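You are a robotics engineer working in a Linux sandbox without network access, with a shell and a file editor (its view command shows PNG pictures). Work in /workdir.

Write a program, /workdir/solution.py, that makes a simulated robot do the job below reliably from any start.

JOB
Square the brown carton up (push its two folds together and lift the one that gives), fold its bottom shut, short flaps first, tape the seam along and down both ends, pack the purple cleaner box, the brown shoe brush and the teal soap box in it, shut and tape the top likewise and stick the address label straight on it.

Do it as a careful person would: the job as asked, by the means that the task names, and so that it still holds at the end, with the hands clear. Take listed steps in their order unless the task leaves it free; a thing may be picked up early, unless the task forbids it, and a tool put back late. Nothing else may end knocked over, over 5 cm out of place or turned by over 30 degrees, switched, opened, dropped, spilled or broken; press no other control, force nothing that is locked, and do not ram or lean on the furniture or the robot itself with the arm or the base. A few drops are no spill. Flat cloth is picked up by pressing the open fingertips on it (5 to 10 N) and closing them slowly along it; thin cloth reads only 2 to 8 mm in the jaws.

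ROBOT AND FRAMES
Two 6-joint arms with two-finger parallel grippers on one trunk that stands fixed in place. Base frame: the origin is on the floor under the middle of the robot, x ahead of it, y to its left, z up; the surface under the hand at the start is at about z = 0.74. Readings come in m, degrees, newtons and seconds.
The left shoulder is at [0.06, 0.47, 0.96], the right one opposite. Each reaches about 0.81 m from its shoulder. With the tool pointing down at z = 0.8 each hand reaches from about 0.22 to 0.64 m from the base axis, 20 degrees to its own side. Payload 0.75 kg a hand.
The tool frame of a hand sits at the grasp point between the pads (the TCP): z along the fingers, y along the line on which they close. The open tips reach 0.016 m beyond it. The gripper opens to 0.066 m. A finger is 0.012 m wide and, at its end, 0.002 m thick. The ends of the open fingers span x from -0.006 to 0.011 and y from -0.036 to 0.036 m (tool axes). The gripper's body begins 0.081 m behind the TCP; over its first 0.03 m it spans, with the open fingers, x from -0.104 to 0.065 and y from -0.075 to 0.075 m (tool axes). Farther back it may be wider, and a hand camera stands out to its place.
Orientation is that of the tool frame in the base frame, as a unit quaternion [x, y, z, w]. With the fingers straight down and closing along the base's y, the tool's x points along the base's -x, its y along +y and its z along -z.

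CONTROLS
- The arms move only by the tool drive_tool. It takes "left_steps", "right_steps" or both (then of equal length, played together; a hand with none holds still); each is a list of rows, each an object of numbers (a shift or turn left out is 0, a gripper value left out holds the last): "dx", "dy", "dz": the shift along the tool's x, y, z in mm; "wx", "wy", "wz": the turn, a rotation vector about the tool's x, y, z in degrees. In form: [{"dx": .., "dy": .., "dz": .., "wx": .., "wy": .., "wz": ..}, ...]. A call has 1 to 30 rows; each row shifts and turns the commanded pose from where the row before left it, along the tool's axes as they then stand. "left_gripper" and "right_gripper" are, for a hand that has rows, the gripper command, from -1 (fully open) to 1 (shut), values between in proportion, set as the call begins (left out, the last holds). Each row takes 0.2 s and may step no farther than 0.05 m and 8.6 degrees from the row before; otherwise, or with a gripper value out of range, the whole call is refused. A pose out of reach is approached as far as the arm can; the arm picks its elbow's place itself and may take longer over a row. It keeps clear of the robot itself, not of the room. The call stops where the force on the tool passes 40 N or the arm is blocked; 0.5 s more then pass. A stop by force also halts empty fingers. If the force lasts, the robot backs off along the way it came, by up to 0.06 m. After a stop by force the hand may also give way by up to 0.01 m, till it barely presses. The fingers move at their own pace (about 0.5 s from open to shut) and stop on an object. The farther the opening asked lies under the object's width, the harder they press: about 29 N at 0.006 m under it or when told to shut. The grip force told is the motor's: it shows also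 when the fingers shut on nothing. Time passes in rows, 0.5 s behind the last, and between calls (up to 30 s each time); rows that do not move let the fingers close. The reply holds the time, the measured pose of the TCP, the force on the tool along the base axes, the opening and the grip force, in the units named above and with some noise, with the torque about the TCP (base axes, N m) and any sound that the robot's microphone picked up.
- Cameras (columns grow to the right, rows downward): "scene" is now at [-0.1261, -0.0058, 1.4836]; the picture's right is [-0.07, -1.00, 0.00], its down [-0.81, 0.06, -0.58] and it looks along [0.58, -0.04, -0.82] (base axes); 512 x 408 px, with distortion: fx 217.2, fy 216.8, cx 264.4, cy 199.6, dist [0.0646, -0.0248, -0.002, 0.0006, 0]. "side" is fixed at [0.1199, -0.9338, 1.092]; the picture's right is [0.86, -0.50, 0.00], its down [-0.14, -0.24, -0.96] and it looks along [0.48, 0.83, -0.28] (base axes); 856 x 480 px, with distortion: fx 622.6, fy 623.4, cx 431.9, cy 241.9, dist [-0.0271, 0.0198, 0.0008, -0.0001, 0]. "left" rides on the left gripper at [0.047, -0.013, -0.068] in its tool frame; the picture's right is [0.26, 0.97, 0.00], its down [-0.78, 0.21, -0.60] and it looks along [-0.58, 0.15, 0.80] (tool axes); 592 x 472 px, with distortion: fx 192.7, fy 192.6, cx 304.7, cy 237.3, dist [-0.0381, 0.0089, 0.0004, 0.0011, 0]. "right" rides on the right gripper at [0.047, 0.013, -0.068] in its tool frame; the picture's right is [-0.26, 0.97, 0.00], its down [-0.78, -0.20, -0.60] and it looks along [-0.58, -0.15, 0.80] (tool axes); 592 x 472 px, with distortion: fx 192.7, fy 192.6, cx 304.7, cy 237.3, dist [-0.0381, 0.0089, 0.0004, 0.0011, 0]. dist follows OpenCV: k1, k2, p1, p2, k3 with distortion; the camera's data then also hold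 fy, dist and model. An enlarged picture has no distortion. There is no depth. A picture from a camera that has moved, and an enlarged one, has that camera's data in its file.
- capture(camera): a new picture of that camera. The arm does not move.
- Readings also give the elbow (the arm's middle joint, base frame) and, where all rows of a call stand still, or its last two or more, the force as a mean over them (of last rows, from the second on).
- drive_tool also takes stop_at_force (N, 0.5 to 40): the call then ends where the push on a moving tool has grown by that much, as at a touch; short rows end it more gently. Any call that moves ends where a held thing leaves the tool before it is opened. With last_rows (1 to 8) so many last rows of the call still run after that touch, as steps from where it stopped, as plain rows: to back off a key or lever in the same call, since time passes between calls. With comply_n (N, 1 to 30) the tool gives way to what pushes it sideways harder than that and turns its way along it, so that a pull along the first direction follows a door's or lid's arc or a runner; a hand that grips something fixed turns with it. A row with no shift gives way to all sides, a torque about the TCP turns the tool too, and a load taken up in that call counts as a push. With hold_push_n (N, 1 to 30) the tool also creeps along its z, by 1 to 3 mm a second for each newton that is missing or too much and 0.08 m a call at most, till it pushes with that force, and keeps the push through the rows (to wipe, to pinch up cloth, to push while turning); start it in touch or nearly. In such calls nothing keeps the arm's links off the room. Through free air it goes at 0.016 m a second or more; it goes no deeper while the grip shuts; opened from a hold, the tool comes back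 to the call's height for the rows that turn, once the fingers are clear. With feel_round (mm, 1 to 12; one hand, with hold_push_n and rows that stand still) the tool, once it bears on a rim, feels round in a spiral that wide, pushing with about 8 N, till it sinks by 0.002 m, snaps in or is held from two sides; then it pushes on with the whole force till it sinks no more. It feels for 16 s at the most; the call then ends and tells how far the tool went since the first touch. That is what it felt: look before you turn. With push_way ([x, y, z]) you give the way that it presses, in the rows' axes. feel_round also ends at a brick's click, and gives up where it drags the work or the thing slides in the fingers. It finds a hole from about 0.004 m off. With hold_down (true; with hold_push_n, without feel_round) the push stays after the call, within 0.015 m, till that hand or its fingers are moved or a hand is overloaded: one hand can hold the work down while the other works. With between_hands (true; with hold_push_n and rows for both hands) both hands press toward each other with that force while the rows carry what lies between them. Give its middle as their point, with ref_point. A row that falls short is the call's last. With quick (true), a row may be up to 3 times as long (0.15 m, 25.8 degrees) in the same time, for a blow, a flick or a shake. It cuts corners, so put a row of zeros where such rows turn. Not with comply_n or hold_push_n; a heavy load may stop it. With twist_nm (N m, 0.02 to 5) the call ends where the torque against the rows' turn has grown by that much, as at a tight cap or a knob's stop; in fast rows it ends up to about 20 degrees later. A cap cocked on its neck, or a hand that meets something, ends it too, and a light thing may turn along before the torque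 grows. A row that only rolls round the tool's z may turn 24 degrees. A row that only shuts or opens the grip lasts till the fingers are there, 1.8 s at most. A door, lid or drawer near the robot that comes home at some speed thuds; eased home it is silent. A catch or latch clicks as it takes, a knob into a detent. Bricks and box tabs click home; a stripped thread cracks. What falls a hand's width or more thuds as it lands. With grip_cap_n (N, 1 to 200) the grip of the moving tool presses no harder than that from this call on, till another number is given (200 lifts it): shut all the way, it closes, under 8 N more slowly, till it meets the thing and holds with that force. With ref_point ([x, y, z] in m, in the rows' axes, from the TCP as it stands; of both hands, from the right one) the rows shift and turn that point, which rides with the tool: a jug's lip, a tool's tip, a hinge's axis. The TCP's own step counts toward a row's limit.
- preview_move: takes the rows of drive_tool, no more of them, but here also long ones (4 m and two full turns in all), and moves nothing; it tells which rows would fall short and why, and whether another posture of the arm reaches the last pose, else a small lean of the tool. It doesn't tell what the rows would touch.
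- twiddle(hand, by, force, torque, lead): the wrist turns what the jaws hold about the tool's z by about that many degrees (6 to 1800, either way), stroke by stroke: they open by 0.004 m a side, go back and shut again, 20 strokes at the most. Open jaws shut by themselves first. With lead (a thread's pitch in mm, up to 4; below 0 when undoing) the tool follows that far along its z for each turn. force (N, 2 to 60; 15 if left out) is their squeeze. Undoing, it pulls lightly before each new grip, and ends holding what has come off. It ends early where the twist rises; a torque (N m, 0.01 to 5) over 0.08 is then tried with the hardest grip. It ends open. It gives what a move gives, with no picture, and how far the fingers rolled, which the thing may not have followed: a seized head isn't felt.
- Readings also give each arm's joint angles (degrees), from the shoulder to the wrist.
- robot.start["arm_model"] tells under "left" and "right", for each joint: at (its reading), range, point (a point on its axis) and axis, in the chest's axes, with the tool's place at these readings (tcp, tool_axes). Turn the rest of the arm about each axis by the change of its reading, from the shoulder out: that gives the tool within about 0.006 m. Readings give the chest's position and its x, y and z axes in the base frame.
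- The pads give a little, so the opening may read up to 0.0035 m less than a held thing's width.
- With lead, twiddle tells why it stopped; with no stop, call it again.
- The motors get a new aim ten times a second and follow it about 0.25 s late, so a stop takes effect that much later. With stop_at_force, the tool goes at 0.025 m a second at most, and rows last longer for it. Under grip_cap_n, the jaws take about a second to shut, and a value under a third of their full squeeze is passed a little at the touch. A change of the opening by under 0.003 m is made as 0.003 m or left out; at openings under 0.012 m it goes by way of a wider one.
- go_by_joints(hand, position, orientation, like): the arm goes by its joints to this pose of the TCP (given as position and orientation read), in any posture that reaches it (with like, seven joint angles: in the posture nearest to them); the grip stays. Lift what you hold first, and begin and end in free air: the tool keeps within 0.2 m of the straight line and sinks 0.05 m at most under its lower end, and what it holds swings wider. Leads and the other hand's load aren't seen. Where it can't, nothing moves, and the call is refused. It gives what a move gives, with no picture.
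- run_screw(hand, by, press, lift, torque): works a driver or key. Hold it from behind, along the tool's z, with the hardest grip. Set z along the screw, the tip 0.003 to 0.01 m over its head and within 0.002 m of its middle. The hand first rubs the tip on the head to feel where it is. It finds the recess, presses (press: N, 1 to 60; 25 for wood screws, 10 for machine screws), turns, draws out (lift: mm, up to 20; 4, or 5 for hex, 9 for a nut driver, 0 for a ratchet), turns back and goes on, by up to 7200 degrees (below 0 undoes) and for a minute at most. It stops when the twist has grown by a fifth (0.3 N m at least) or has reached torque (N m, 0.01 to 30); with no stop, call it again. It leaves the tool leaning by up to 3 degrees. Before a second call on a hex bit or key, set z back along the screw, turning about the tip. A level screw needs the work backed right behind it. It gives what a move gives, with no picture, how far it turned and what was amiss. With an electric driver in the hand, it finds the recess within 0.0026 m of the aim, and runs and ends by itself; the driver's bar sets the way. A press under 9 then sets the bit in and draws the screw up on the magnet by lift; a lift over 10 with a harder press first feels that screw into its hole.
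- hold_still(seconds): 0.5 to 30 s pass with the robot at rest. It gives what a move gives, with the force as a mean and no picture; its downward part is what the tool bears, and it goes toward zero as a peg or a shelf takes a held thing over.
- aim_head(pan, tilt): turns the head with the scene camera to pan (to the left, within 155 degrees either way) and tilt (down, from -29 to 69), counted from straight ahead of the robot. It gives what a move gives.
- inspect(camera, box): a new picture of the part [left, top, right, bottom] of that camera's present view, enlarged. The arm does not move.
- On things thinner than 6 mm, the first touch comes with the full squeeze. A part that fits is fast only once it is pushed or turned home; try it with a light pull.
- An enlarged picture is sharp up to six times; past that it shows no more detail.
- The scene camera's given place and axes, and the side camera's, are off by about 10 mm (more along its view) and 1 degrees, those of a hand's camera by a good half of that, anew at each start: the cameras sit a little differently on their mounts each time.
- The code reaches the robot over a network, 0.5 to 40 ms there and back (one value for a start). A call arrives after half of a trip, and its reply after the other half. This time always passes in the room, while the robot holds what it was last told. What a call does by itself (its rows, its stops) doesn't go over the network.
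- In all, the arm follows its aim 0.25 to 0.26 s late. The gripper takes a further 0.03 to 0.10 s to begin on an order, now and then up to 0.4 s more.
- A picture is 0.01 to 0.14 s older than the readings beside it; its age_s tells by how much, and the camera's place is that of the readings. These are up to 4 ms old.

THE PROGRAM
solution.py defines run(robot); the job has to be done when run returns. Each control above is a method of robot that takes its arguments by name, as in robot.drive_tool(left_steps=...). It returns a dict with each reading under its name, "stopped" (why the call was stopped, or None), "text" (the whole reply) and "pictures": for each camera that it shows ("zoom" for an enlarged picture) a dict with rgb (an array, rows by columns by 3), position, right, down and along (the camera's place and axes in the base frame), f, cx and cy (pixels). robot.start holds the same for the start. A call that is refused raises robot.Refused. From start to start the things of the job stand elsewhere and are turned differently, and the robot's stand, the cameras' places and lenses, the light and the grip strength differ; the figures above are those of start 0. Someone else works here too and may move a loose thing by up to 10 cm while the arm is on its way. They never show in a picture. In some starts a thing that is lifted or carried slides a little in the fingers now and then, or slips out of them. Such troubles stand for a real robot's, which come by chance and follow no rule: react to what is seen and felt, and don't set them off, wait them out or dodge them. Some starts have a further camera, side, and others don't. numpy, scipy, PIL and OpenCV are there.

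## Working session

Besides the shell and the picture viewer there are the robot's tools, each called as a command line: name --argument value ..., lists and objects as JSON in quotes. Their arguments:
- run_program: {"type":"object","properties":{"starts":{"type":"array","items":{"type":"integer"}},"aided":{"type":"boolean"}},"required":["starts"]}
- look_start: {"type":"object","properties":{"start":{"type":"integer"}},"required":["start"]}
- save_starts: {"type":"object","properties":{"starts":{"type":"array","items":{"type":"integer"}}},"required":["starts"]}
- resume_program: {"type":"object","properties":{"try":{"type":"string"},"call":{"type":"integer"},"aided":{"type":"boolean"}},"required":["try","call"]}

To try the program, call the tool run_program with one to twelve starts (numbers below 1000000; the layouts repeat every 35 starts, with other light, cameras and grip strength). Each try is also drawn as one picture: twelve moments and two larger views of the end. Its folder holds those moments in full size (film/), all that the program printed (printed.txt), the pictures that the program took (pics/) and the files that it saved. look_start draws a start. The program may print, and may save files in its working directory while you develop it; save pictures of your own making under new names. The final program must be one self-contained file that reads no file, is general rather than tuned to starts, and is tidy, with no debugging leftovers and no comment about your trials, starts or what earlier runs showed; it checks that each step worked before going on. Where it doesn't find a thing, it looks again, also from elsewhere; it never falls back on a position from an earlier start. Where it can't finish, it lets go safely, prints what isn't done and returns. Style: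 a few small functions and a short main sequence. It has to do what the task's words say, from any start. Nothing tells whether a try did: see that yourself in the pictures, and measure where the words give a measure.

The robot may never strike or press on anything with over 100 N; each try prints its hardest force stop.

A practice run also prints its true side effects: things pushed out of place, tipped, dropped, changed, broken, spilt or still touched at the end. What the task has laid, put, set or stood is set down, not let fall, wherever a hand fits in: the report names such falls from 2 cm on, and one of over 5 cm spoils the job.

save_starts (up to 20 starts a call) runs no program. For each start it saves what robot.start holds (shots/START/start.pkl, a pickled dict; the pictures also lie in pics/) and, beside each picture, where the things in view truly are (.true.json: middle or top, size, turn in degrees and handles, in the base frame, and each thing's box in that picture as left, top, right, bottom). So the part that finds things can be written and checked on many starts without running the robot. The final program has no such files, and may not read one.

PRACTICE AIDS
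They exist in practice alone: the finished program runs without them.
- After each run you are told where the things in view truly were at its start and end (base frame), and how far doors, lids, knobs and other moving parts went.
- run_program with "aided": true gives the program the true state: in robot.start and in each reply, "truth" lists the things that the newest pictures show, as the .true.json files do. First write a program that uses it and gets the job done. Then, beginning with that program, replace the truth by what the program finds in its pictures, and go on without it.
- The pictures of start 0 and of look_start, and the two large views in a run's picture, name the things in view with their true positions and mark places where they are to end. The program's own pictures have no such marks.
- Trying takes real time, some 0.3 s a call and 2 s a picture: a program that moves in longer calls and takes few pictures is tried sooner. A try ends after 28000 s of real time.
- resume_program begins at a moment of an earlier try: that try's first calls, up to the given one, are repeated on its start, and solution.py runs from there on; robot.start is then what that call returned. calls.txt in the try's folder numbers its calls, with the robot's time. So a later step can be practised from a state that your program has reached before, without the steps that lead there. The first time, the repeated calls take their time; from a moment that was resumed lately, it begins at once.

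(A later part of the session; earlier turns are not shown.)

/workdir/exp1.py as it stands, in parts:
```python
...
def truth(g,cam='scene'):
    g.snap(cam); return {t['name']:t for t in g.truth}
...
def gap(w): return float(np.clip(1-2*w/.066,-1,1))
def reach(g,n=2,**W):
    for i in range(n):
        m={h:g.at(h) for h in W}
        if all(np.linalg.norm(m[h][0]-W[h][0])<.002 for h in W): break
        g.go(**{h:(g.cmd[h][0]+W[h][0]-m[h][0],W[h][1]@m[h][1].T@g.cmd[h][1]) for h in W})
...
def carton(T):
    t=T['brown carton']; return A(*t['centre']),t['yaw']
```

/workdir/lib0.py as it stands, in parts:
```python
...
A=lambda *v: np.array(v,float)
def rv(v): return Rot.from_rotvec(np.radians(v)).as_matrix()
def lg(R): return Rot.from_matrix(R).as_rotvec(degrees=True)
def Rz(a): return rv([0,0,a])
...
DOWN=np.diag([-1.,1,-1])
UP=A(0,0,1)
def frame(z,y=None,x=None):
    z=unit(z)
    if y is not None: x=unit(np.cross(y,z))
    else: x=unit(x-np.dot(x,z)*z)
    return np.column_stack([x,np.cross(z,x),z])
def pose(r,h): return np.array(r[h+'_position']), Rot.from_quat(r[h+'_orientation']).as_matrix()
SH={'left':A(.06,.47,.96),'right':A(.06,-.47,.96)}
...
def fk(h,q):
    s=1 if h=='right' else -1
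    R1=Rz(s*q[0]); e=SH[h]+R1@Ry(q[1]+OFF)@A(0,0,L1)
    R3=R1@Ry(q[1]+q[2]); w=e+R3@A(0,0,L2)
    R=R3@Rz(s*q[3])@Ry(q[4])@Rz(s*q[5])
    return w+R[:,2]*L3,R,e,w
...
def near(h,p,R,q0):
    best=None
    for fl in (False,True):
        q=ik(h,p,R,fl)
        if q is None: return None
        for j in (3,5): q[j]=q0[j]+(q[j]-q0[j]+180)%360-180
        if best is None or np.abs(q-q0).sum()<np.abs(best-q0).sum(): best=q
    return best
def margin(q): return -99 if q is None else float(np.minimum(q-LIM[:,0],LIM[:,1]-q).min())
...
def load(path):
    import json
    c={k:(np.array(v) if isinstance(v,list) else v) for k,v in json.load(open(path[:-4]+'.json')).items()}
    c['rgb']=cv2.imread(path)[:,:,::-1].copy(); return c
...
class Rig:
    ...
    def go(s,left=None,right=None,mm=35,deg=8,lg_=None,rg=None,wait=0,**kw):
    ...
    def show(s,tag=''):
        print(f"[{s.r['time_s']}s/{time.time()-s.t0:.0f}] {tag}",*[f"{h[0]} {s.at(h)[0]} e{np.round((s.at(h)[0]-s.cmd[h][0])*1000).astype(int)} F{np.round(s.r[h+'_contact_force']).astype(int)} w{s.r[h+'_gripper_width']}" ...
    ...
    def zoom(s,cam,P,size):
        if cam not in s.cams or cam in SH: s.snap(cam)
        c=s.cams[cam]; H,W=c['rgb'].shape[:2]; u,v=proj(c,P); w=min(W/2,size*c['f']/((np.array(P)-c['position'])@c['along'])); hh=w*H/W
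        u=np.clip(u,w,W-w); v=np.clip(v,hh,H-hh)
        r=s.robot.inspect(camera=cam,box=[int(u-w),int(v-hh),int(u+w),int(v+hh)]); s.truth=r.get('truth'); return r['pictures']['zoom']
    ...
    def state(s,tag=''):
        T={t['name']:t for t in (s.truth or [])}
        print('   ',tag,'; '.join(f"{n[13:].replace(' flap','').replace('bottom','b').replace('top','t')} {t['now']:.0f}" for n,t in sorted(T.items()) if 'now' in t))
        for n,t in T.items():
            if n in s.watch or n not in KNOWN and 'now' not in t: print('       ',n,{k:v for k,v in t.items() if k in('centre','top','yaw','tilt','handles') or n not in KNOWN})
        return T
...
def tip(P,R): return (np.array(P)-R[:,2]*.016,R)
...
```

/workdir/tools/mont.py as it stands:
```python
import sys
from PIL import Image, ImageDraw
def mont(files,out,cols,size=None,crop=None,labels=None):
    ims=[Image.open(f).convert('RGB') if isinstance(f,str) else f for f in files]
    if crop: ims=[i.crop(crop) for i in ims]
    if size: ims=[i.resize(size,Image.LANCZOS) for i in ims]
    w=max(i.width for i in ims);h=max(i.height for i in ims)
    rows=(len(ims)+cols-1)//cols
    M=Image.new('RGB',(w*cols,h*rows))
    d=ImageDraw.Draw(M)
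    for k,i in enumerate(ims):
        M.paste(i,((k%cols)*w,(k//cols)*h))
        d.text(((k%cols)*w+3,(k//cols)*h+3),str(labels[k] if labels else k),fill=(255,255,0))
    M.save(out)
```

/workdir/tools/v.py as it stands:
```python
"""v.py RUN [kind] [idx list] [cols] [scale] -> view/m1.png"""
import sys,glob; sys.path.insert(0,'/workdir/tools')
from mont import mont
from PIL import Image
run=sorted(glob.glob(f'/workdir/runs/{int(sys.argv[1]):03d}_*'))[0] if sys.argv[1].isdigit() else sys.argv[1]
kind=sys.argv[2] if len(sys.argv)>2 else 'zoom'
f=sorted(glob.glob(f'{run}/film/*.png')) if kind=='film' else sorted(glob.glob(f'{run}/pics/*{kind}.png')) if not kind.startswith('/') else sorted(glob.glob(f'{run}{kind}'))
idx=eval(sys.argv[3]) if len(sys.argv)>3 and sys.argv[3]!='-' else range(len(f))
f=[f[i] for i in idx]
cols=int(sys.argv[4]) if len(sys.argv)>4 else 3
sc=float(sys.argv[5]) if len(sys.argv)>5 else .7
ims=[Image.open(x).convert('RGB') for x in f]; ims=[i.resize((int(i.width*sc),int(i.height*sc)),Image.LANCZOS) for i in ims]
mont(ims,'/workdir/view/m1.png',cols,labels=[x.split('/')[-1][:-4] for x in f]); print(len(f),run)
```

run_program --starts '[5]' --aided true

```text
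start 5: the program ran to its end; ended at 54 s after 35 calls; force stops 0; side effects: none; picture: runs/015_start5/film.png
truly, at the start (base frame, m): brown carton middle [0.474, -0.001, 0.742], turned -88.0 degrees; purple cleaner box middle [0.288, 0.168, 0.761], turned -93.0 degrees; brown carton inside top [0.434, -0.002, 0.818], turned -88.0 degrees; brown shoe brush middle [0.436, 0.203, 0.756], turned -80.0 degrees; teal soap box middle [0.297, 0.042, 0.754], turned -168.0 degrees; address label middle [0.595, 0.175, 0.815], turned -94.0 degrees; brown carton front bottom flap middle [0.39, -0.003, 0.742], turned to 0.0 degrees (shut 90.0, open 0.0); brown carton back bottom flap middle [0.394, -0.153, 0.751], turned to 0.0 degrees (shut 90.0, open 0.0); brown carton left bottom flap middle [0.393, 0.032, 0.748], turned to 0.0 degrees (shut 90.0, open 0.0); brown carton left wall middle [0.473, 0.034, 0.748], turned to 2.0 degrees (shut 90.0, open 0.0); brown carton back wall middle [0.478, -0.151, 0.751], turned to 178.0 degrees (shut 90.0, open 0.0); label feeder middle [0.633, 0.172, 0.777], turned -94.0 degrees; brown carton left top flap middle [0.553, 0.036, 0.748], turned to 0.0 degrees (shut 90.0, open 0.0); brown carton front top flap middle [0.557, 0.001, 0.742], turned to 0.0 degrees (shut 90.0, open 0.0); brown carton back top flap middle [0.561, -0.149, 0.751], turned to 0.0 degrees (shut 90.0, open 0.0); folded teal t-shirt middle [0.428, 0.513, 0.771], turned -89.0 degrees
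truly, at the end (base frame, m): brown carton middle [0.382, -0.002, 0.742], turned -97.0 degrees; purple cleaner box middle [0.309, 0.352, 0.761], turned 179.0 degrees; brown carton inside top [0.343, 0.003, 0.818], turned -97.0 degrees; brown shoe brush middle [0.449, 0.349, 0.756], turned 1.0 degrees; teal soap box middle [0.568, 0.348, 0.754], turned -179.0 degrees; address label middle [0.595, 0.175, 0.815], turned -94.0 degrees; brown carton back wall middle [0.364, -0.151, 0.751], turned to 178.0 degrees (shut 90.0, open 0.0); brown carton back bottom flap middle [0.281, -0.141, 0.751], turned to 0.0 degrees (shut 90.0, open 0.0); brown carton back top flap middle [0.447, -0.161, 0.751], turned to 0.0 degrees (shut 90.0, open 0.0); brown carton front bottom flap middle [0.299, 0.008, 0.742], turned to 0.2 degrees (shut 90.0, open 0.0); brown carton front top flap middle [0.465, -0.012, 0.742], turned to -0.0 degrees (shut 90.0, open 0.0); brown carton left wall middle [0.386, 0.033, 0.748], turned to 2.0 degrees (shut 90.0, open 0.0); brown carton left bottom flap middle [0.307, 0.042, 0.748], turned to -0.0 degrees (shut 90.0, open 0.0); brown carton left top flap middle [0.465, 0.023, 0.748], turned to 0.0 degrees (shut 90.0, open 0.0); red tape gun middle [0.424, -0.369, 0.769], turned -7.0 degrees; folded teal t-shirt middle [0.428, 0.513, 0.771], turned -89.0 degrees
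truly, parts that move: brown carton front bottom flap turns from 90 (shut) to 0 (open) degrees: 0 at the start, 0 to 0.2 on the way, 0.2 at the end; brown carton back bottom flap turns from 90 (shut) to 0 (open) degrees: 0 at the start, 0 to 0 on the way, 0 at the end; brown carton left bottom flap turns from 90 (shut) to 0 (open) degrees: 0 at the start, 0 to 0 on the way, -0 at the end; brown carton left wall turns from 90 (shut) to 0 (open) degrees: 2 at the start, 2 to 2 on the way, 2 at the end; brown carton back wall turns from 90 (shut) to 0 (open) degrees: 178 at the start, 178 to 178 on the way, 178 at the end; brown carton left top flap turns from 90 (shut) to 0 (open) degrees: 0 at the start, 0 to 0 on the way, 0 at the end; brown carton front top flap turns from 90 (shut) to 0 (open) degrees: 0 at the start, 0 to 0 on the way, -0 at the end; brown carton back top flap turns from 90 (shut) to 0 (open) degrees: 0 at the start, 0 to 0 on the way, 0 at the end
[5.1s/8] at l [0.288 0.167 0.765] e[ 3 -3  7] F[ 2 -3  4] w0.0598 r [ 0.284 -0.058  1.03 ] e[0 0 0] F[-3 -5 -3] w0.0661
[6.6s/10] grip l [0.288 0.167 0.764] e[ 3 -3  6] F[ 2 -3 10] w0.0409 r [ 0.284 -0.058  1.031] e[0 0 1] F[-3 -4 -2] w0.0661
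[11.1s/19] put l [0.304 0.355 0.764] e[ 1 -3  6] F[-4  2 12] w0.0409 r [ 0.284 -0.058  1.031] e[0 0 1] F[-3 -4 -1] w0.0661
[20.7s/32] at l [0.435 0.204 0.759] e[ 2 -1 -4] F[ 6 -4 -3] w0.0567 r [ 0.284 -0.058  1.031] e[0 0 1] F[ 0 -2  0] w0.0661
[22.3s/34] grip l [0.435 0.204 0.759] e[ 2 -1 -4] F[ 6 -4  0] w0.0392 r [ 0.284 -0.058  1.031] e[0 0 1] F[-1 -1  0] w0.0661
[26.6s/42] put l [0.45  0.35  0.765] e[ 3 -4  8] F[ 4 -1  4] w0.0392 r [ 0.284 -0.058  1.031] e[0 0 1] F[ 0 -1  0] w0.0661
[34.8s/53] at l [0.295 0.042 0.765] e[ 4 -2  6] F[ 3 -3  5] w0.063 r [ 0.284 -0.058  1.031] e[0 0 1] F[ 0  0 -1] w0.0661
[36.3s/56] grip l [0.295 0.042 0.764] e[ 4 -1  5] F[ 2 -1  7] w0.0444 r [ 0.284 -0.058  1.031] e[0 0 1] F[ 0  0 -1] w0.0661
[41.7s/66] put l [0.561 0.349 0.764] e[ 2 -6  6] F[ 2 -1  6] w0.0444 r [ 0.284 -0.058  1.031] e[0 0 1] F[0 0 0] w0.0661
     back b 0; back t 0; back wall 178; front b 0; front t 0; left b 0; left t 0; left wall 2
        brown carton {'centre': [0.474, -0.001, 0.742], 'yaw': -88.0, 'tilt': 0}
[0.309, 0.352, 0.761] 179.0
[0.449, 0.349, 0.756] 1.0
[0.568, 0.348, 0.754] -179.0
[50.2s/78] press l [0.332 0.249 0.914] e[ 2 -1 -6] F[ 8 -6 -2] w0.0633 r [ 0.484 -0.117  0.777] e[ 6  8 35] F[-18 -13  30] w0.0661
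[52.3s/82] drag l [0.332 0.249 0.914] e[ 2 -1 -6] F[ 7 -5 -2] w0.0633 r [ 0.39  -0.114  0.779] e[32 11 36] F[22  7 27] w0.0644
     back b 0; back t 0; back wall 178; front b 0; front t -0; left b -0; left t 0; left wall 2
        brown carton {'centre': [0.382, -0.002, 0.742], 'yaw': -97.0, 'tilt': 0}
```

```bash
cd /workdir && python3 tools/v.py 15 zoom - 1 1.5; tail -5 runs/015_start5/calls.txt
```

```text
1 /workdir/runs/015_start5
31 50.2 s drive_tool
32 52.3 s drive_tool
33 53.6 s drive_tool
34 53.7 s capture
35 53.7 s inspect
```

View /workdir/view/m1.png

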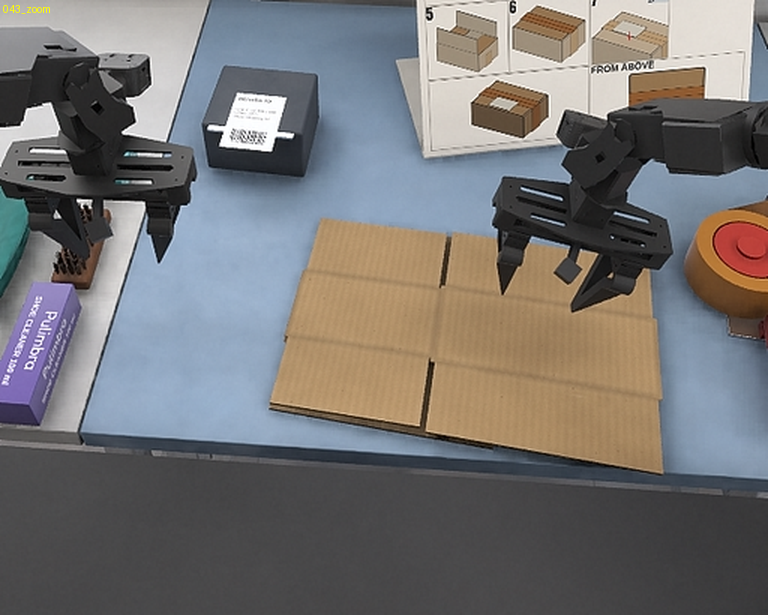

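```bash
cd /workdir && cat >> exp1.py <<'E'
def look(g,tag,P=A(.38,0,.8),size=.3):
    g.show(tag); g.zoom('scene',P,size); return g.state()
def square(g,c,yaw,top=125):
    u=Rz(yaw)@A(1,0,0); v=np.cross(UP,u); o=A(c[0],c[1],Z)
    def L(t,a,h):
        z=u*math.sin(math.radians(t))-UP*math.cos(math.radians(t)); return tip(o+u*a+UP*h,frame(z,y=v))
    def Rr(t,a,h,w=.036):
        z=-u*math.sin(math.radians(t))-UP*math.cos(math.radians(t)); R=frame(z,x=-v)
        return tip(o+u*a+UP*h+R[:,1]*w/2,R)
    def C(th,pre=.012):
        t=np.interp(th,[0,50],[22,45]); s=.036*math.tan(math.radians(t))*min(1,th/30); r=.15-pre
        return Rr(t,.11+r*math.cos(math.radians(th))-s*math.sin(math.radians(t)),.003+r*math.sin(math.radians(th))-s*math.cos(math.radians(t)))
    g.go(left=L(25,-.125,.04),right=Rr(22,.275,.04),lg_=-1,rg=gap(.036))
    g.go(left=L(25,-.125,.003),right=Rr(22,.275,.003),mm=20); reach(g,left=L(25,-.125,.003),right=Rr(22,.275,.003))
    bl=g.cmd['left'][0]-L(25,-.125,.003)[0]; br=g.cmd['right'][0]-Rr(22,.275,.003)[0]; print(bl,br)
    B=lambda w,b:(w[0]+b,w[1])
    look(g,'ready')
    g.go(left=B(L(25,-.107,.003),bl),right=B(C(0),br),mm=6); look(g,'push')
    g.go(right=[C(t) for t in(6,12,20,30)],mm=10); look(g,'30')
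    g.go(right=[C(t) for t in(40,50,60)],left=L(40,-.107,.005),mm=15); look(g,'60')
    g.go(right=[C(t) for t in(70,80,90)],left=[L(48,-.107,.01),L(55,-.107,.02),L(62,-.107,.03)],mm=15); look(g,'90')
    g.go(right=[C(t) for t in(100,)],left=L(62,-.115,.03),mm=15); look(g,'100')
    g.go(left=L(62,-.2,.05))
    g.go(right=[C(t) for t in np.linspace(108,top,3)],mm=15); look(g,'top')
    p,R=g.cmd['right']
    g.go(right=[(p+UP*.04+u*.04,R),(p+UP*.08+u*.15,R)],mm=15); look(g,'off')
    g.r=g.robot.hold_still(seconds=5); look(g,'later')
E
cat > solution.py <<'E'
import sys
sys.path.insert(0,'/workdir')
from exp1 import *
@guard
def run(robot):
    g=Rig(robot); T=truth(g)
    square(g,*carton(T))
E
```

```text
(no output)
```

resume_program --try "015_start5" --call 35 --aided true

```text
start 5: the program ran to its end; ended at 61 s after 7 calls; force stops 1, the hardest at 40 N; side effects: none; picture: runs/016_start5/film.png
truly, at the start (base frame, m): brown carton middle [0.474, -0.001, 0.742], turned -88.0 degrees; purple cleaner box middle [0.288, 0.168, 0.761], turned -93.0 degrees; brown carton inside top [0.434, -0.002, 0.818], turned -88.0 degrees; brown shoe brush middle [0.436, 0.203, 0.756], turned -80.0 degrees; teal soap box middle [0.297, 0.042, 0.754], turned -168.0 degrees; address label middle [0.595, 0.175, 0.815], turned -94.0 degrees; brown carton front bottom flap middle [0.39, -0.003, 0.742], turned to 0.0 degrees (shut 90.0, open 0.0); brown carton back bottom flap middle [0.394, -0.153, 0.751], turned to 0.0 degrees (shut 90.0, open 0.0); brown carton left bottom flap middle [0.393, 0.032, 0.748], turned to 0.0 degrees (shut 90.0, open 0.0); brown carton left wall middle [0.473, 0.034, 0.748], turned to 2.0 degrees (shut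 90.0, open 0.0); brown carton back wall middle [0.478, -0.151, 0.751], turned to 178.0 degrees (shut 90.0, open 0.0); label feeder middle [0.633, 0.172, 0.777], turned -94.0 degrees; brown carton left top flap middle [0.553, 0.036, 0.748], turned to 0.0 degrees (shut 90.0, open 0.0); brown carton front top flap middle [0.557, 0.001, 0.742], turned to 0.0 degrees (shut 90.0, open 0.0); brown carton back top flap middle [0.561, -0.149, 0.751], turned to 0.0 degrees (shut 90.0, open 0.0); folded teal t-shirt middle [0.428, 0.513, 0.771], turned -89.0 degrees
truly, at the end (base frame, m): brown carton middle [0.382, -0.002, 0.742], turned -97.0 degrees; purple cleaner box middle [0.309, 0.352, 0.761], turned 179.0 degrees; brown carton inside top [0.343, 0.003, 0.818], turned -97.0 degrees; brown shoe brush middle [0.449, 0.349, 0.756], turned 1.0 degrees; teal soap box middle [0.568, 0.348, 0.754], turned -179.0 degrees; address label middle [0.595, 0.175, 0.815], turned -94.0 degrees; brown carton right wall middle [0.36, -0.186, 0.744], turned to 2.0 degrees (shut 90.0, open 0.0); brown carton left wall middle [0.386, 0.033, 0.748], turned to 2.0 degrees (shut 90.0, open 0.0); brown carton back wall middle [0.364, -0.151, 0.751], turned to 178.0 degrees (shut 90.0, open 0.0); brown carton right bottom flap middle [0.28, -0.176, 0.745], turned to 0.3 degrees (shut 90.0, open 0.0); brown carton right top flap middle [0.439, -0.195, 0.745], turned to 0.3 degrees (shut 90.0, open 0.0); brown carton left top flap middle [0.465, 0.023, 0.748], turned to 0.0 degrees (shut 90.0, open 0.0); brown carton left bottom flap middle [0.307, 0.042, 0.748], turned to -0.0 degrees (shut 90.0, open 0.0); brown carton back bottom flap middle [0.281, -0.141, 0.751], turned to 0.0 degrees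 (shut 90.0, open 0.0); brown carton back top flap middle [0.447, -0.161, 0.751], turned to 0.0 degrees (shut 90.0, open 0.0); red tape gun middle [0.424, -0.369, 0.769], turned -7.0 degrees
truly, parts that move: brown carton front bottom flap turns from 90 (shut) to 0 (open) degrees: 0 at the start, 0 to 0.2 on the way, 0.2 at the end; brown carton back bottom flap turns from 90 (shut) to 0 (open) degrees: 0 at the start, 0 to 0 on the way, 0 at the end; brown carton left bottom flap turns from 90 (shut) to 0 (open) degrees: 0 at the start, 0 to 0 on the way, -0 at the end; brown carton left wall turns from 90 (shut) to 0 (open) degrees: 2 at the start, 2 to 2 on the way, 2 at the end; brown carton back wall turns from 90 (shut) to 0 (open) degrees: 178 at the start, 178 to 178 on the way, 178 at the end; brown carton left top flap turns from 90 (shut) to 0 (open) degrees: 0 at the start, 0 to 0 on the way, 0 at the end; brown carton front top flap turns from 90 (shut) to 0 (open) degrees: 0 at the start, 0 to 0 on the way, -0 at the end; brown carton back top flap turns from 90 (shut) to 0 (open) degrees: 0 at the start, 0 to 0 on the way, 0 at the end
[ 0.    -0.002 -0.013] [-0.009 -0.011 -0.018]
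[59.6s/7] ready l [0.399 0.129 0.759] e[ 1  3 15] F[-15  15  15] w0.0661 r [ 0.351 -0.265  0.762] e[11 10 16] F[6 2 3] w0.035
     back b 0; back t 0; back wall 178; front b 0; front t -0; left b -0; left t 0; left wall 2
        brown carton {'centre': [0.382, -0.002, 0.742], 'yaw': -97.0, 'tilt': 0}
   STOP stopped in row 5 (left hand): the force on the tool passed its limit at 40 N (the readings are from after the stop); the commanded pose is now the measured one
HALT stopped in row 5 (left hand): the force on the tool passed its limit at 40 N (the readings are from after the stop); the commanded pose is now the measured one
```

```bash
cd /workdir
cat > solution.py <<'E'
import sys,pickle
sys.path.insert(0,'/workdir')
from exp1 import *
@guard
def run(robot):
    g=Rig(robot); rng=np.random.default_rng(1); log=[]
    g.go(left=(A(.35,.2,.98),DOWN),right=(A(.35,-.2,.98),DOWN))
    for i in range(70):
        W={}
        for h,s in(('left',1),('right',-1)):
            while 1:
                if i%3==0 or i<2:
                    p=A(rng.uniform(.28,.52),s*rng.uniform(.12,.4),rng.uniform(.9,1.05)); R=rv(A(-s*rng.uniform(-10,55),rng.uniform(-30,20),0))@Rz(rng.uniform(-70,70))@DOWN
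                else:
                    k=rng.choice([.005,.015,.04]); p=g.cmd[h][0]+rng.uniform(-k,k,3); R=g.cmd[h][1]@rv(rng.uniform(-k,k,3)*150)
                q=near(h,p,R,g.q(h))
                if margin(q)>8 and q[4]>15 and q[2]>25 and p[2]>.89 and s*p[1]>.11: break
            W[h]=(p,R)
        before=dict(g.cmd)
        try: g.go(**W)
        except Halt as e: print(e); continue
        a=g.r
        if i%10==0: g.r=robot.hold_still(seconds=1.5)
        log.append(dict(before=before,cmd=dict(g.cmd),r0={k:v for k,v in a.items() if k!='pictures'},r={k:v for k,v in g.r.items() if k!='pictures'}))
    pickle.dump(log,open('log.pkl','wb'))
E
```

```text
(no output)
```

run_program --starts '[5,41,77]' --aided true

```text
start 5: the program ran to its end; ended at 122 s after 78 calls; force stops 0; side effects: none; picture: runs/017_start5/film.png
truly, at the start (base frame, m): brown carton middle [0.474, -0.001, 0.742], turned -88.0 degrees; purple cleaner box middle [0.288, 0.168, 0.761], turned -93.0 degrees; brown carton inside top [0.434, -0.002, 0.818], turned -88.0 degrees; brown shoe brush middle [0.436, 0.203, 0.756], turned -80.0 degrees; teal soap box middle [0.297, 0.042, 0.754], turned -168.0 degrees; address label middle [0.595, 0.175, 0.815], turned -94.0 degrees; brown carton front bottom flap middle [0.39, -0.003, 0.742], turned to 0.0 degrees (shut 90.0, open 0.0); brown carton back bottom flap middle [0.394, -0.153, 0.751], turned to 0.0 degrees (shut 90.0, open 0.0); brown carton left bottom flap middle [0.393, 0.032, 0.748], turned to 0.0 degrees (shut 90.0, open 0.0); brown carton left wall middle [0.473, 0.034, 0.748], turned to 2.0 degrees (shut 90.0, open 0.0); brown carton back wall middle [0.478, -0.151, 0.751], turned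 to 178.0 degrees (shut 90.0, open 0.0); label feeder middle [0.633, 0.172, 0.777], turned -94.0 degrees; brown carton left top flap middle [0.553, 0.036, 0.748], turned to 0.0 degrees (shut 90.0, open 0.0); brown carton front top flap middle [0.557, 0.001, 0.742], turned to 0.0 degrees (shut 90.0, open 0.0); brown carton back top flap middle [0.561, -0.149, 0.751], turned to 0.0 degrees (shut 90.0, open 0.0); folded teal t-shirt middle [0.428, 0.513, 0.771], turned -89.0 degrees
truly, at the end (base frame, m): brown carton middle [0.474, -0.001, 0.742], turned -88.0 degrees; purple cleaner box middle [0.288, 0.168, 0.761], turned -93.0 degrees; brown carton inside top [0.434, -0.002, 0.818], turned -88.0 degrees; brown shoe brush middle [0.436, 0.203, 0.756], turned -80.0 degrees; teal soap box middle [0.297, 0.042, 0.754], turned -168.0 degrees; address label middle [0.595, 0.175, 0.815], turned -94.0 degrees; red tape gun middle [0.424, -0.369, 0.769], turned -7.0 degrees; brown carton right bottom flap middle [0.399, -0.188, 0.744], turned to -0.0 degrees (shut 90.0, open 0.0); brown carton back bottom flap middle [0.394, -0.153, 0.751], turned to 0.0 degrees (shut 90.0, open 0.0); brown carton right wall middle [0.478, -0.186, 0.744], turned to 2.0 degrees (shut 90.0, open 0.0); brown carton back wall middle [0.478, -0.151, 0.751], turned to 178.0 degrees (shut 90.0, open 0.0); yellow knob middle [0.313, -0.582, 0.75], turned 90.0 degrees; brown carton right top flap middle [0.558, -0.184, 0.744], turned to -0.0 degrees (shut 90.0, open 0.0); brown carton back top flap middle [0.561, -0.149, 0.751], turned to 0.0 degrees (shut 90.0, open 0.0); red toe brush middle [0.404, -0.635, 0.786], turned -90.0 degrees; cream sole brush middle [0.538, -0.585, 0.758], turned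 -90.0 degrees
truly, parts that move: brown carton front bottom flap turns from 90 (shut) to 0 (open) degrees: 0 at the start, 0 to 0 on the way, 0 at the end; brown carton back bottom flap turns from 90 (shut) to 0 (open) degrees: 0 at the start, 0 to 0 on the way, 0 at the end; brown carton left bottom flap turns from 90 (shut) to 0 (open) degrees: 0 at the start, 0 to 0 on the way, 0 at the end; brown carton left wall turns from 90 (shut) to 0 (open) degrees: 2 at the start, 2 to 2 on the way, 2 at the end; brown carton back wall turns from 90 (shut) to 0 (open) degrees: 178 at the start, 178 to 178 on the way, 178 at the end; brown carton left top flap turns from 90 (shut) to 0 (open) degrees: 0 at the start, 0 to 0 on the way, 0 at the end; brown carton front top flap turns from 90 (shut) to 0 (open) degrees: 0 at the start, 0 to 0 on the way, 0 at the end; brown carton back top flap turns from 90 (shut) to 0 (open) degrees: 0 at the start, 0 to 0 on the way, 0 at the end

start 41: the program ran to its end; ended at 121 s after 78 calls; force stops 0; side effects: none; picture: runs/017_start41/film.png
truly, at the start (base frame, m): purple cleaner box middle [0.422, 0.077, 0.761], turned 90.0 degrees; brown carton inside top [0.464, -0.121, 0.818], turned -90.0 degrees; brown shoe brush middle [0.489, 0.113, 0.756], turned -91.0 degrees; teal soap box middle [0.555, 0.101, 0.754], turned -94.0 degrees; address label middle [0.619, 0.082, 0.815], turned -90.0 degrees; brown carton back bottom flap middle [0.419, -0.271, 0.751], turned to 0.0 degrees (shut 90.0, open 0.0); brown carton front bottom flap middle [0.42, -0.121, 0.742], turned to 0.0 degrees (shut 90.0, open 0.0); brown carton left bottom flap middle [0.424, -0.086, 0.748], turned to 0.0 degrees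 (shut 90.0, open 0.0); brown carton back wall middle [0.503, -0.271, 0.751], turned to 178.0 degrees (shut 90.0, open 0.0); brown carton left wall middle [0.504, -0.086, 0.748], turned to 2.0 degrees (shut 90.0, open 0.0); brown carton back top flap middle [0.587, -0.272, 0.751], turned to 0.0 degrees (shut 90.0, open 0.0); brown carton front top flap middle [0.588, -0.122, 0.742], turned to 0.0 degrees (shut 90.0, open 0.0); brown carton left top flap middle [0.584, -0.087, 0.748], turned to 0.0 degrees (shut 90.0, open 0.0); folded teal t-shirt middle [0.528, 0.413, 0.771], turned -89.0 degrees; label feeder middle [0.657, 0.082, 0.777], turned -90.0 degrees; folded teal t-shirt middle [0.531, 0.417, 0.75], turned -91.0 degrees
truly, at the end (base frame, m): purple cleaner box middle [0.422, 0.077, 0.761], turned 90.0 degrees; brown carton inside top [0.464, -0.121, 0.818], turned -90.0 degrees; brown shoe brush middle [0.489, 0.113, 0.756], turned -91.0 degrees; teal soap box middle [0.555, 0.101, 0.754], turned -94.0 degrees; address label middle [0.619, 0.082, 0.815], turned -90.0 degrees; brown carton back bottom flap middle [0.419, -0.271, 0.751], turned to 0.0 degrees (shut 90.0, open 0.0); brown carton back wall middle [0.503, -0.271, 0.751], turned to 178.0 degrees (shut 90.0, open 0.0); brown carton front bottom flap middle [0.42, -0.121, 0.742], turned to 0.0 degrees (shut 90.0, open 0.0); brown carton back top flap middle [0.587, -0.272, 0.751], turned to 0.0 degrees (shut 90.0, open 0.0); brown carton left bottom flap middle [0.424, -0.086, 0.748], turned to 0.0 degrees (shut 90.0, open 0.0); red tape gun middle [0.579, -0.501, 0.769], turned 23.0 degrees; brown carton left wall middle [0.504, -0.086, 0.748], turned to 2.0 degrees (shut 90.0, open 0.0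); brown carton front top flap middle [0.588, -0.122, 0.742], turned to 0.0 degrees (shut 90.0, open 0.0); brown carton left top flap middle [0.584, -0.087, 0.748], turned to 0.0 degrees (shut 90.0, open 0.0); folded teal t-shirt middle [0.528, 0.413, 0.771], turned -89.0 degrees; yellow knob middle [0.413, -0.682, 0.75], turned 90.0 degrees
truly, parts that move: brown carton back bottom flap turns from 90 (shut) to 0 (open) degrees: 0 at the start, 0 to 0 on the way, 0 at the end; brown carton front bottom flap turns from 90 (shut) to 0 (open) degrees: 0 at the start, 0 to 0 on the way, 0 at the end; brown carton left bottom flap turns from 90 (shut) to 0 (open) degrees: 0 at the start, 0 to 0 on the way, 0 at the end; brown carton back wall turns from 90 (shut) to 0 (open) degrees: 178 at the start, 178 to 178 on the way, 178 at the end; brown carton left wall turns from 90 (shut) to 0 (open) degrees: 2 at the start, 2 to 2 on the way, 2 at the end; brown carton back top flap turns from 90 (shut) to 0 (open) degrees: 0 at the start, 0 to 0 on the way, 0 at the end; brown carton front top flap turns from 90 (shut) to 0 (open) degrees: 0 at the start, 0 to 0 on the way, 0 at the end; brown carton left top flap turns from 90 (shut) to 0 (open) degrees: 0 at the start, 0 to 0 on the way, 0 at the end

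start 77: the program ran to its end; ended at 122 s after 78 calls; force stops 0; side effects: none; picture: runs/017_start77/film.png
truly, at the start (base frame, m): brown carton middle [0.427, -0.095, 0.742], turned -79.0 degrees; purple cleaner box middle [0.294, 0.14, 0.761], turned -81.0 degrees; brown carton inside top [0.389, -0.103, 0.818], turned -79.0 degrees; brown shoe brush middle [0.407, 0.169, 0.756], turned -98.0 degrees; teal soap box middle [0.482, 0.084, 0.754], turned -77.0 degrees; address label middle [0.567, 0.118, 0.815], turned -86.0 degrees; brown carton left bottom flap middle [0.342, -0.077, 0.748], turned to 0.0 degrees (shut 90.0, open 0.0); brown carton front bottom flap middle [0.345, -0.112, 0.742], turned to 0.0 degrees (shut 90.0, open 0.0); brown carton left wall middle [0.42, -0.061, 0.748], turned to 2.0 degrees (shut 90.0, open 0.0); brown carton back bottom flap middle [0.374, -0.259, 0.751], turned to 0.0 degrees (shut 90.0, open 0.0); label feeder middle [0.605, 0.121, 0.777], turned -86.0 degrees; brown carton left top flap middle [0.499, -0.045, 0.748], turned to 0.0 degrees (shut 90.0, open 0.0); brown carton back wall middle [0.457, -0.242, 0.751], turned to 178.0 degrees (shut 90.0, open 0.0); brown carton front top flap middle [0.51, -0.079, 0.742], turned to 0.0 degrees (shut 90.0, open 0.0); folded teal t-shirt middle [0.428, 0.463, 0.771], turned -89.0 degrees; folded teal t-shirt middle [0.431, 0.467, 0.75], turned -91.0 degrees
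truly, at the end (base frame, m): brown carton middle [0.427, -0.095, 0.742], turned -79.0 degrees; purple cleaner box middle [0.294, 0.14, 0.761], turned -81.0 degrees; brown carton inside top [0.389, -0.103, 0.818], turned -79.0 degrees; brown shoe brush middle [0.407, 0.169, 0.756], turned -98.0 degrees; teal soap box middle [0.482, 0.084, 0.754], turned -77.0 degrees; address label middle [0.567, 0.118, 0.815], turned -86.0 degrees; brown carton back bottom flap middle [0.374, -0.259, 0.751], turned to 0.0 degrees (shut 90.0, open 0.0); red tape gun middle [0.422, -0.428, 0.769], turned 11.0 degrees; brown carton back wall middle [0.457, -0.242, 0.751], turned to 178.0 degrees (shut 90.0, open 0.0); brown carton back top flap middle [0.539, -0.226, 0.751], turned to 0.0 degrees (shut 90.0, open 0.0); brown carton front bottom flap middle [0.345, -0.112, 0.742], turned to 0.0 degrees (shut 90.0, open 0.0); brown carton left bottom flap middle [0.342, -0.077, 0.748], turned to 0.0 degrees (shut 90.0, open 0.0); brown carton left wall middle [0.42, -0.061, 0.748], turned to 2.0 degrees (shut 90.0, open 0.0); yellow knob middle [0.313, -0.632, 0.75], turned 90.0 degrees; brown carton front top flap middle [0.51, -0.079, 0.742], turned to 0.0 degrees (shut 90.0, open 0.0); brown carton left top flap middle [0.499, -0.045, 0.748], turned to 0.0 degrees (shut 90.0, open 0.0)
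truly, parts that move: brown carton left bottom flap turns from 90 (shut) to 0 (open) degrees: 0 at the start, 0 to 0 on the way, 0 at the end; brown carton front bottom flap turns from 90 (shut) to 0 (open) degrees: 0 at the start, 0 to 0 on the way, 0 at the end; brown carton left wall turns from 90 (shut) to 0 (open) degrees: 2 at the start, 2 to 2 on the way, 2 at the end; brown carton back bottom flap turns from 90 (shut) to 0 (open) degrees: 0 at the start, 0 to 0 on the way, 0 at the end; brown carton left top flap turns from 90 (shut) to 0 (open) degrees: 0 at the start, 0 to 0 on the way, 0 at the end; brown carton back wall turns from 90 (shut) to 0 (open) degrees: 178 at the start, 178 to 178 on the way, 178 at the end; brown carton front top flap turns from 90 (shut) to 0 (open) degrees: 0 at the start, 0 to 0 on the way, 0 at the end; brown carton back top flap turns from 90 (shut) to 0 (open) degrees: 0 at the start, 0 to 0 on the way, 0 at the end
```

```bash
cd /workdir; ls runs | tail -4; ls runs/017*
```

```text
016_start5
017_start41
017_start5
017_start77
runs/017_start41:
calls.txt
film
film.png
log.pkl
pics
printed.txt
solution.py

runs/017_start5:
calls.txt
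film
film.png
log.pkl
pics
printed.txt
solution.py

runs/017_start77:
calls.txt
film
film.png
log.pkl
pics
printed.txt
solution.py
```

```bash
cd /workdir && cat > tools/fric.py <<'E'
import sys,pickle,glob; sys.path.insert(0,'/workdir')
from lib0 import *
for run in sorted(glob.glob('runs/017_*')):
    log=pickle.load(open(run+'/log.pkl','rb'))
    for h in SH:
        E=[];S=[];Q=[];D=[];P=[];H=[];J=[]
        for l in log:
            q=np.delete(np.array(l['r'][h+'_joint angles']),2)
            qm=near(h,*pose(l['r'],h),q); qc=near(h,*l['cmd'][h],q); J.append(qm-q)
            p0,R0=l['before'][h]; p1,R1=l['cmd'][h]
            qb=near(h,p0,R0,q); ql=near(h,p1+(p0-p1)*.1,R1@rv(lg(R1.T@R0)*.1),q)
            E.append(qc-qm); S.append(qc-ql); D.append(qc-qb); Q.append(qm); P.append(pose(l['r'],h)[0]-p1); H.append(np.linalg.norm(pose(l['r'],h)[0]-pose(l['r0'],h)[0]))
        E,S,Q,D,P=map(np.array,(E,S,Q,D,P))
        print(run,h,'pos rms',np.sqrt((P**2).mean(0))*1000,'mean',P.mean(0)*1000,'creep',max(H)*1000,'fk',np.abs(J).max(0))
        for j in range(6):
            m=(np.abs(S[:,j])>.15)&(np.sign(S[:,j])==np.sign(D[:,j]))
            X=np.column_stack([np.ones(m.sum()),np.sign(S[m,j])]); c=np.linalg.lstsq(X,E[m,j],rcond=None)[0]
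            print('   j%d n%d off %.2f fr %.2f res %.2f'%(j,m.sum(),*c,np.std(E[m,j]-X@c)),end=';')
        print()
E
python3 tools/fric.py
```

```text
runs/017_start41 left pos rms [1.838 1.632 4.977] mean [-0.048 -0.227 -0.32 ] creep 1.392838827718412 fk [0.11  0.218 0.225 0.253 0.175 0.324]
   j0 n37 off 0.16 fr 0.21 res 0.14;   j1 n39 off -0.28 fr 0.88 res 0.28;   j2 n42 off 0.12 fr 0.50 res 0.25;   j3 n41 off -0.33 fr 0.42 res 0.54;   j4 n43 off -0.36 fr 0.25 res 0.24;   j5 n46 off 0.14 fr 0.43 res 0.47;
runs/017_start41 right pos rms [2.108 1.623 4.979] mean [-0.033 -0.234 -0.369] creep 1.1832159566199478 fk [0.126 0.207 0.303 0.197 0.172 0.284]
   j0 n48 off 0.19 fr 0.18 res 0.19;   j1 n45 off -0.22 fr 1.03 res 0.27;   j2 n47 off -0.15 fr 0.56 res 0.28;   j3 n46 off -0.26 fr 0.32 res 0.44;   j4 n38 off 0.01 fr 0.31 res 0.24;   j5 n49 off 0.28 fr 0.35 res 0.43;
runs/017_start5 left pos rms [2.069 1.576 4.614] mean [-0.384  0.268 -0.264] creep 3.061045573002725 fk [0.135 0.226 0.225 0.277 0.185 0.355]
   j0 n37 off 0.14 fr 0.20 res 0.15;   j1 n39 off -0.20 fr 0.79 res 0.30;   j2 n42 off 0.09 fr 0.52 res 0.26;   j3 n41 off -0.06 fr 0.39 res 0.58;   j4 n43 off -0.44 fr 0.28 res 0.23;   j5 n46 off -0.04 fr 0.43 res 0.49;
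runs/017_start5 right pos rms [2.165 1.79  4.651] mean [-0.3    0.253 -0.016] creep 1.513274595042154 fk [0.088 0.231 0.242 0.313 0.15  0.418]
   j0 n48 off 0.25 fr 0.22 res 0.20;   j1 n45 off -0.23 fr 0.93 res 0.32;   j2 n47 off -0.10 fr 0.60 res 0.25;   j3 n46 off -0.63 fr 0.37 res 0.39;   j4 n38 off -0.15 fr 0.37 res 0.30;   j5 n49 off 0.43 fr 0.25 res 0.38;
runs/017_start77 left pos rms [2.249 1.839 5.343] mean [-0.338 -0.048 -0.634] creep 1.4142135623729393 fk [0.096 0.207 0.256 0.408 0.198 0.46 ]
   j0 n37 off 0.18 fr 0.23 res 0.22;   j1 n39 off -0.26 fr 0.89 res 0.38;   j2 n42 off 0.03 fr 0.58 res 0.31;   j3 n41 off -0.22 fr 0.39 res 0.53;   j4 n43 off -0.41 fr 0.27 res 0.30;   j5 n46 off 0.06 fr 0.37 res 0.48;
runs/017_start77 right pos rms [2.05  1.692 4.559] mean [-0.052  0.006 -0.469] creep 1.5684387141357883 fk [0.097 0.198 0.185 0.397 0.191 0.418]
   j0 n48 off 0.30 fr 0.20 res 0.25;   j1 n45 off -0.28 fr 0.89 res 0.29;   j2 n47 off -0.09 fr 0.47 res 0.26;   j3 n46 off -0.54 fr 0.32 res 0.44;   j4 n38 off -0.13 fr 0.26 res 0.29;   j5 n49 off 0.50 fr 0.27 res 0.43;
```

```bash
cd /workdir && cat > tools/fric2.py <<'E'
import sys,pickle,glob; sys.path.insert(0,'/workdir')
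from lib0 import *
from scipy.optimize import least_squares
D=[]
for run in sorted(glob.glob('runs/017_*')):
    log=pickle.load(open(run+'/log.pkl','rb')); st=pickle.load(open(f'shots/{int(run.split("start")[1])%35}/start.pkl','rb'))
    for h in SH:
        def data(x):
            dR=rv(x[3:6]); p00=log[0]['before'][h][0]; out=[]
            for l in log:
                q=np.delete(np.array(l['r'][h+'_joint angles']),2); qm=near(h,*pose(l['r0'],h),q)
                (p0,R0),(p1,R1)=l['before'][h],l['cmd'][h]; w=lg(R0.T@R1)
                out.append((qm,[near(h,p00+x[:3]/1000+dR@(p0+(p1-p0)*t-p00),dR@R0@rv(w*t),q) for t in(0,.5,.8,1)]))
            return out
        def res(x,ret=False):
            d=data(x); f=x[6:12]; r=[];pe=[]
            for k in range(1,len(d)):
                q=d[k-1][0].copy()
                for qc in d[k][1]:
                    p,R,e,w=fk(h,qc); reach=np.hypot(*(w-SH[h])[:2])-.45
                    ff=f+A(0,x[12],x[13],0,0,0)*reach; off=A(0,x[14]*reach,x[15]*reach,0,0,0)
                    q=np.clip(q,qc+off-ff,qc+off+ff)
                r.append((q-d[k][0])*A(1,1,.8,.4,.4,.2)); pe.append(fk(h,q)[0]-fk(h,d[k][0])[0])
            return (np.array(r)/A(1,1,.8,.4,.4,.2),np.array(pe)) if ret else np.ravel(r)
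        s=least_squares(res,A(0,0,0,0,0,0,.2,.9,.5,.3,.3,.3,0,0,0,0),diff_step=None,max_nfev=8,x_scale=1)
        r,pe=res(s.x,True)
        print(run[5:],h,np.round(s.x,2),'\n    res',r.std(0),'mm',pe.std(0)*1000)
E
python3 tools/fric2.py
```

```text
017_start41 left [ 0.11 -0.01 -1.62 -0.06  0.72  0.04  0.19  1.06  0.44  0.32  0.26  0.34  1.14 -0.53  1.58 -0.91] 
    res [0.207 0.168 0.228 0.497 0.258 0.465] mm [0.738 0.95  1.204]
017_start41 right [ 0.22 -0.33 -1.55  0.12  0.31 -0.05  0.18  1.08  0.6   0.33  0.31  0.31  0.08  0.28  0.91 -0.74] 
    res [0.186 0.188 0.243 0.4   0.26  0.421] mm [0.893 1.015 1.173]
017_start5 left [-0.18  0.28 -1.38  0.04  0.73  0.06  0.15  1.02  0.47  0.3   0.3   0.36  1.43 -0.6   1.24 -1.1 ] 
    res [0.173 0.17  0.211 0.498 0.279 0.439] mm [0.843 0.787 1.115]
017_start5 right [ 0.    0.14 -1.74  0.35  0.59  0.05  0.19  1.16  0.64  0.36  0.32  0.27  1.64  0.52  1.96 -0.61] 
    res [0.176 0.163 0.232 0.37  0.238 0.385] mm [0.899 1.02  1.015]
017_start77 left [ 0.27 -0.09 -1.89 -0.02  0.79  0.08  0.2   1.17  0.6   0.28  0.27  0.28  1.64  0.58  2.11 -1.48] 
    res [0.249 0.231 0.28  0.479 0.329 0.45 ] mm [1.093 1.118 1.234]
017_start77 right [ 0.12 -0.39 -1.98  0.27  0.58  0.01  0.16  1.03  0.59  0.31  0.3   0.27  0.71  0.71  1.77 -0.28] 
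    res [0.238 0.173 0.25  0.361 0.24  0.369] mm [0.993 1.167 1.235]
```

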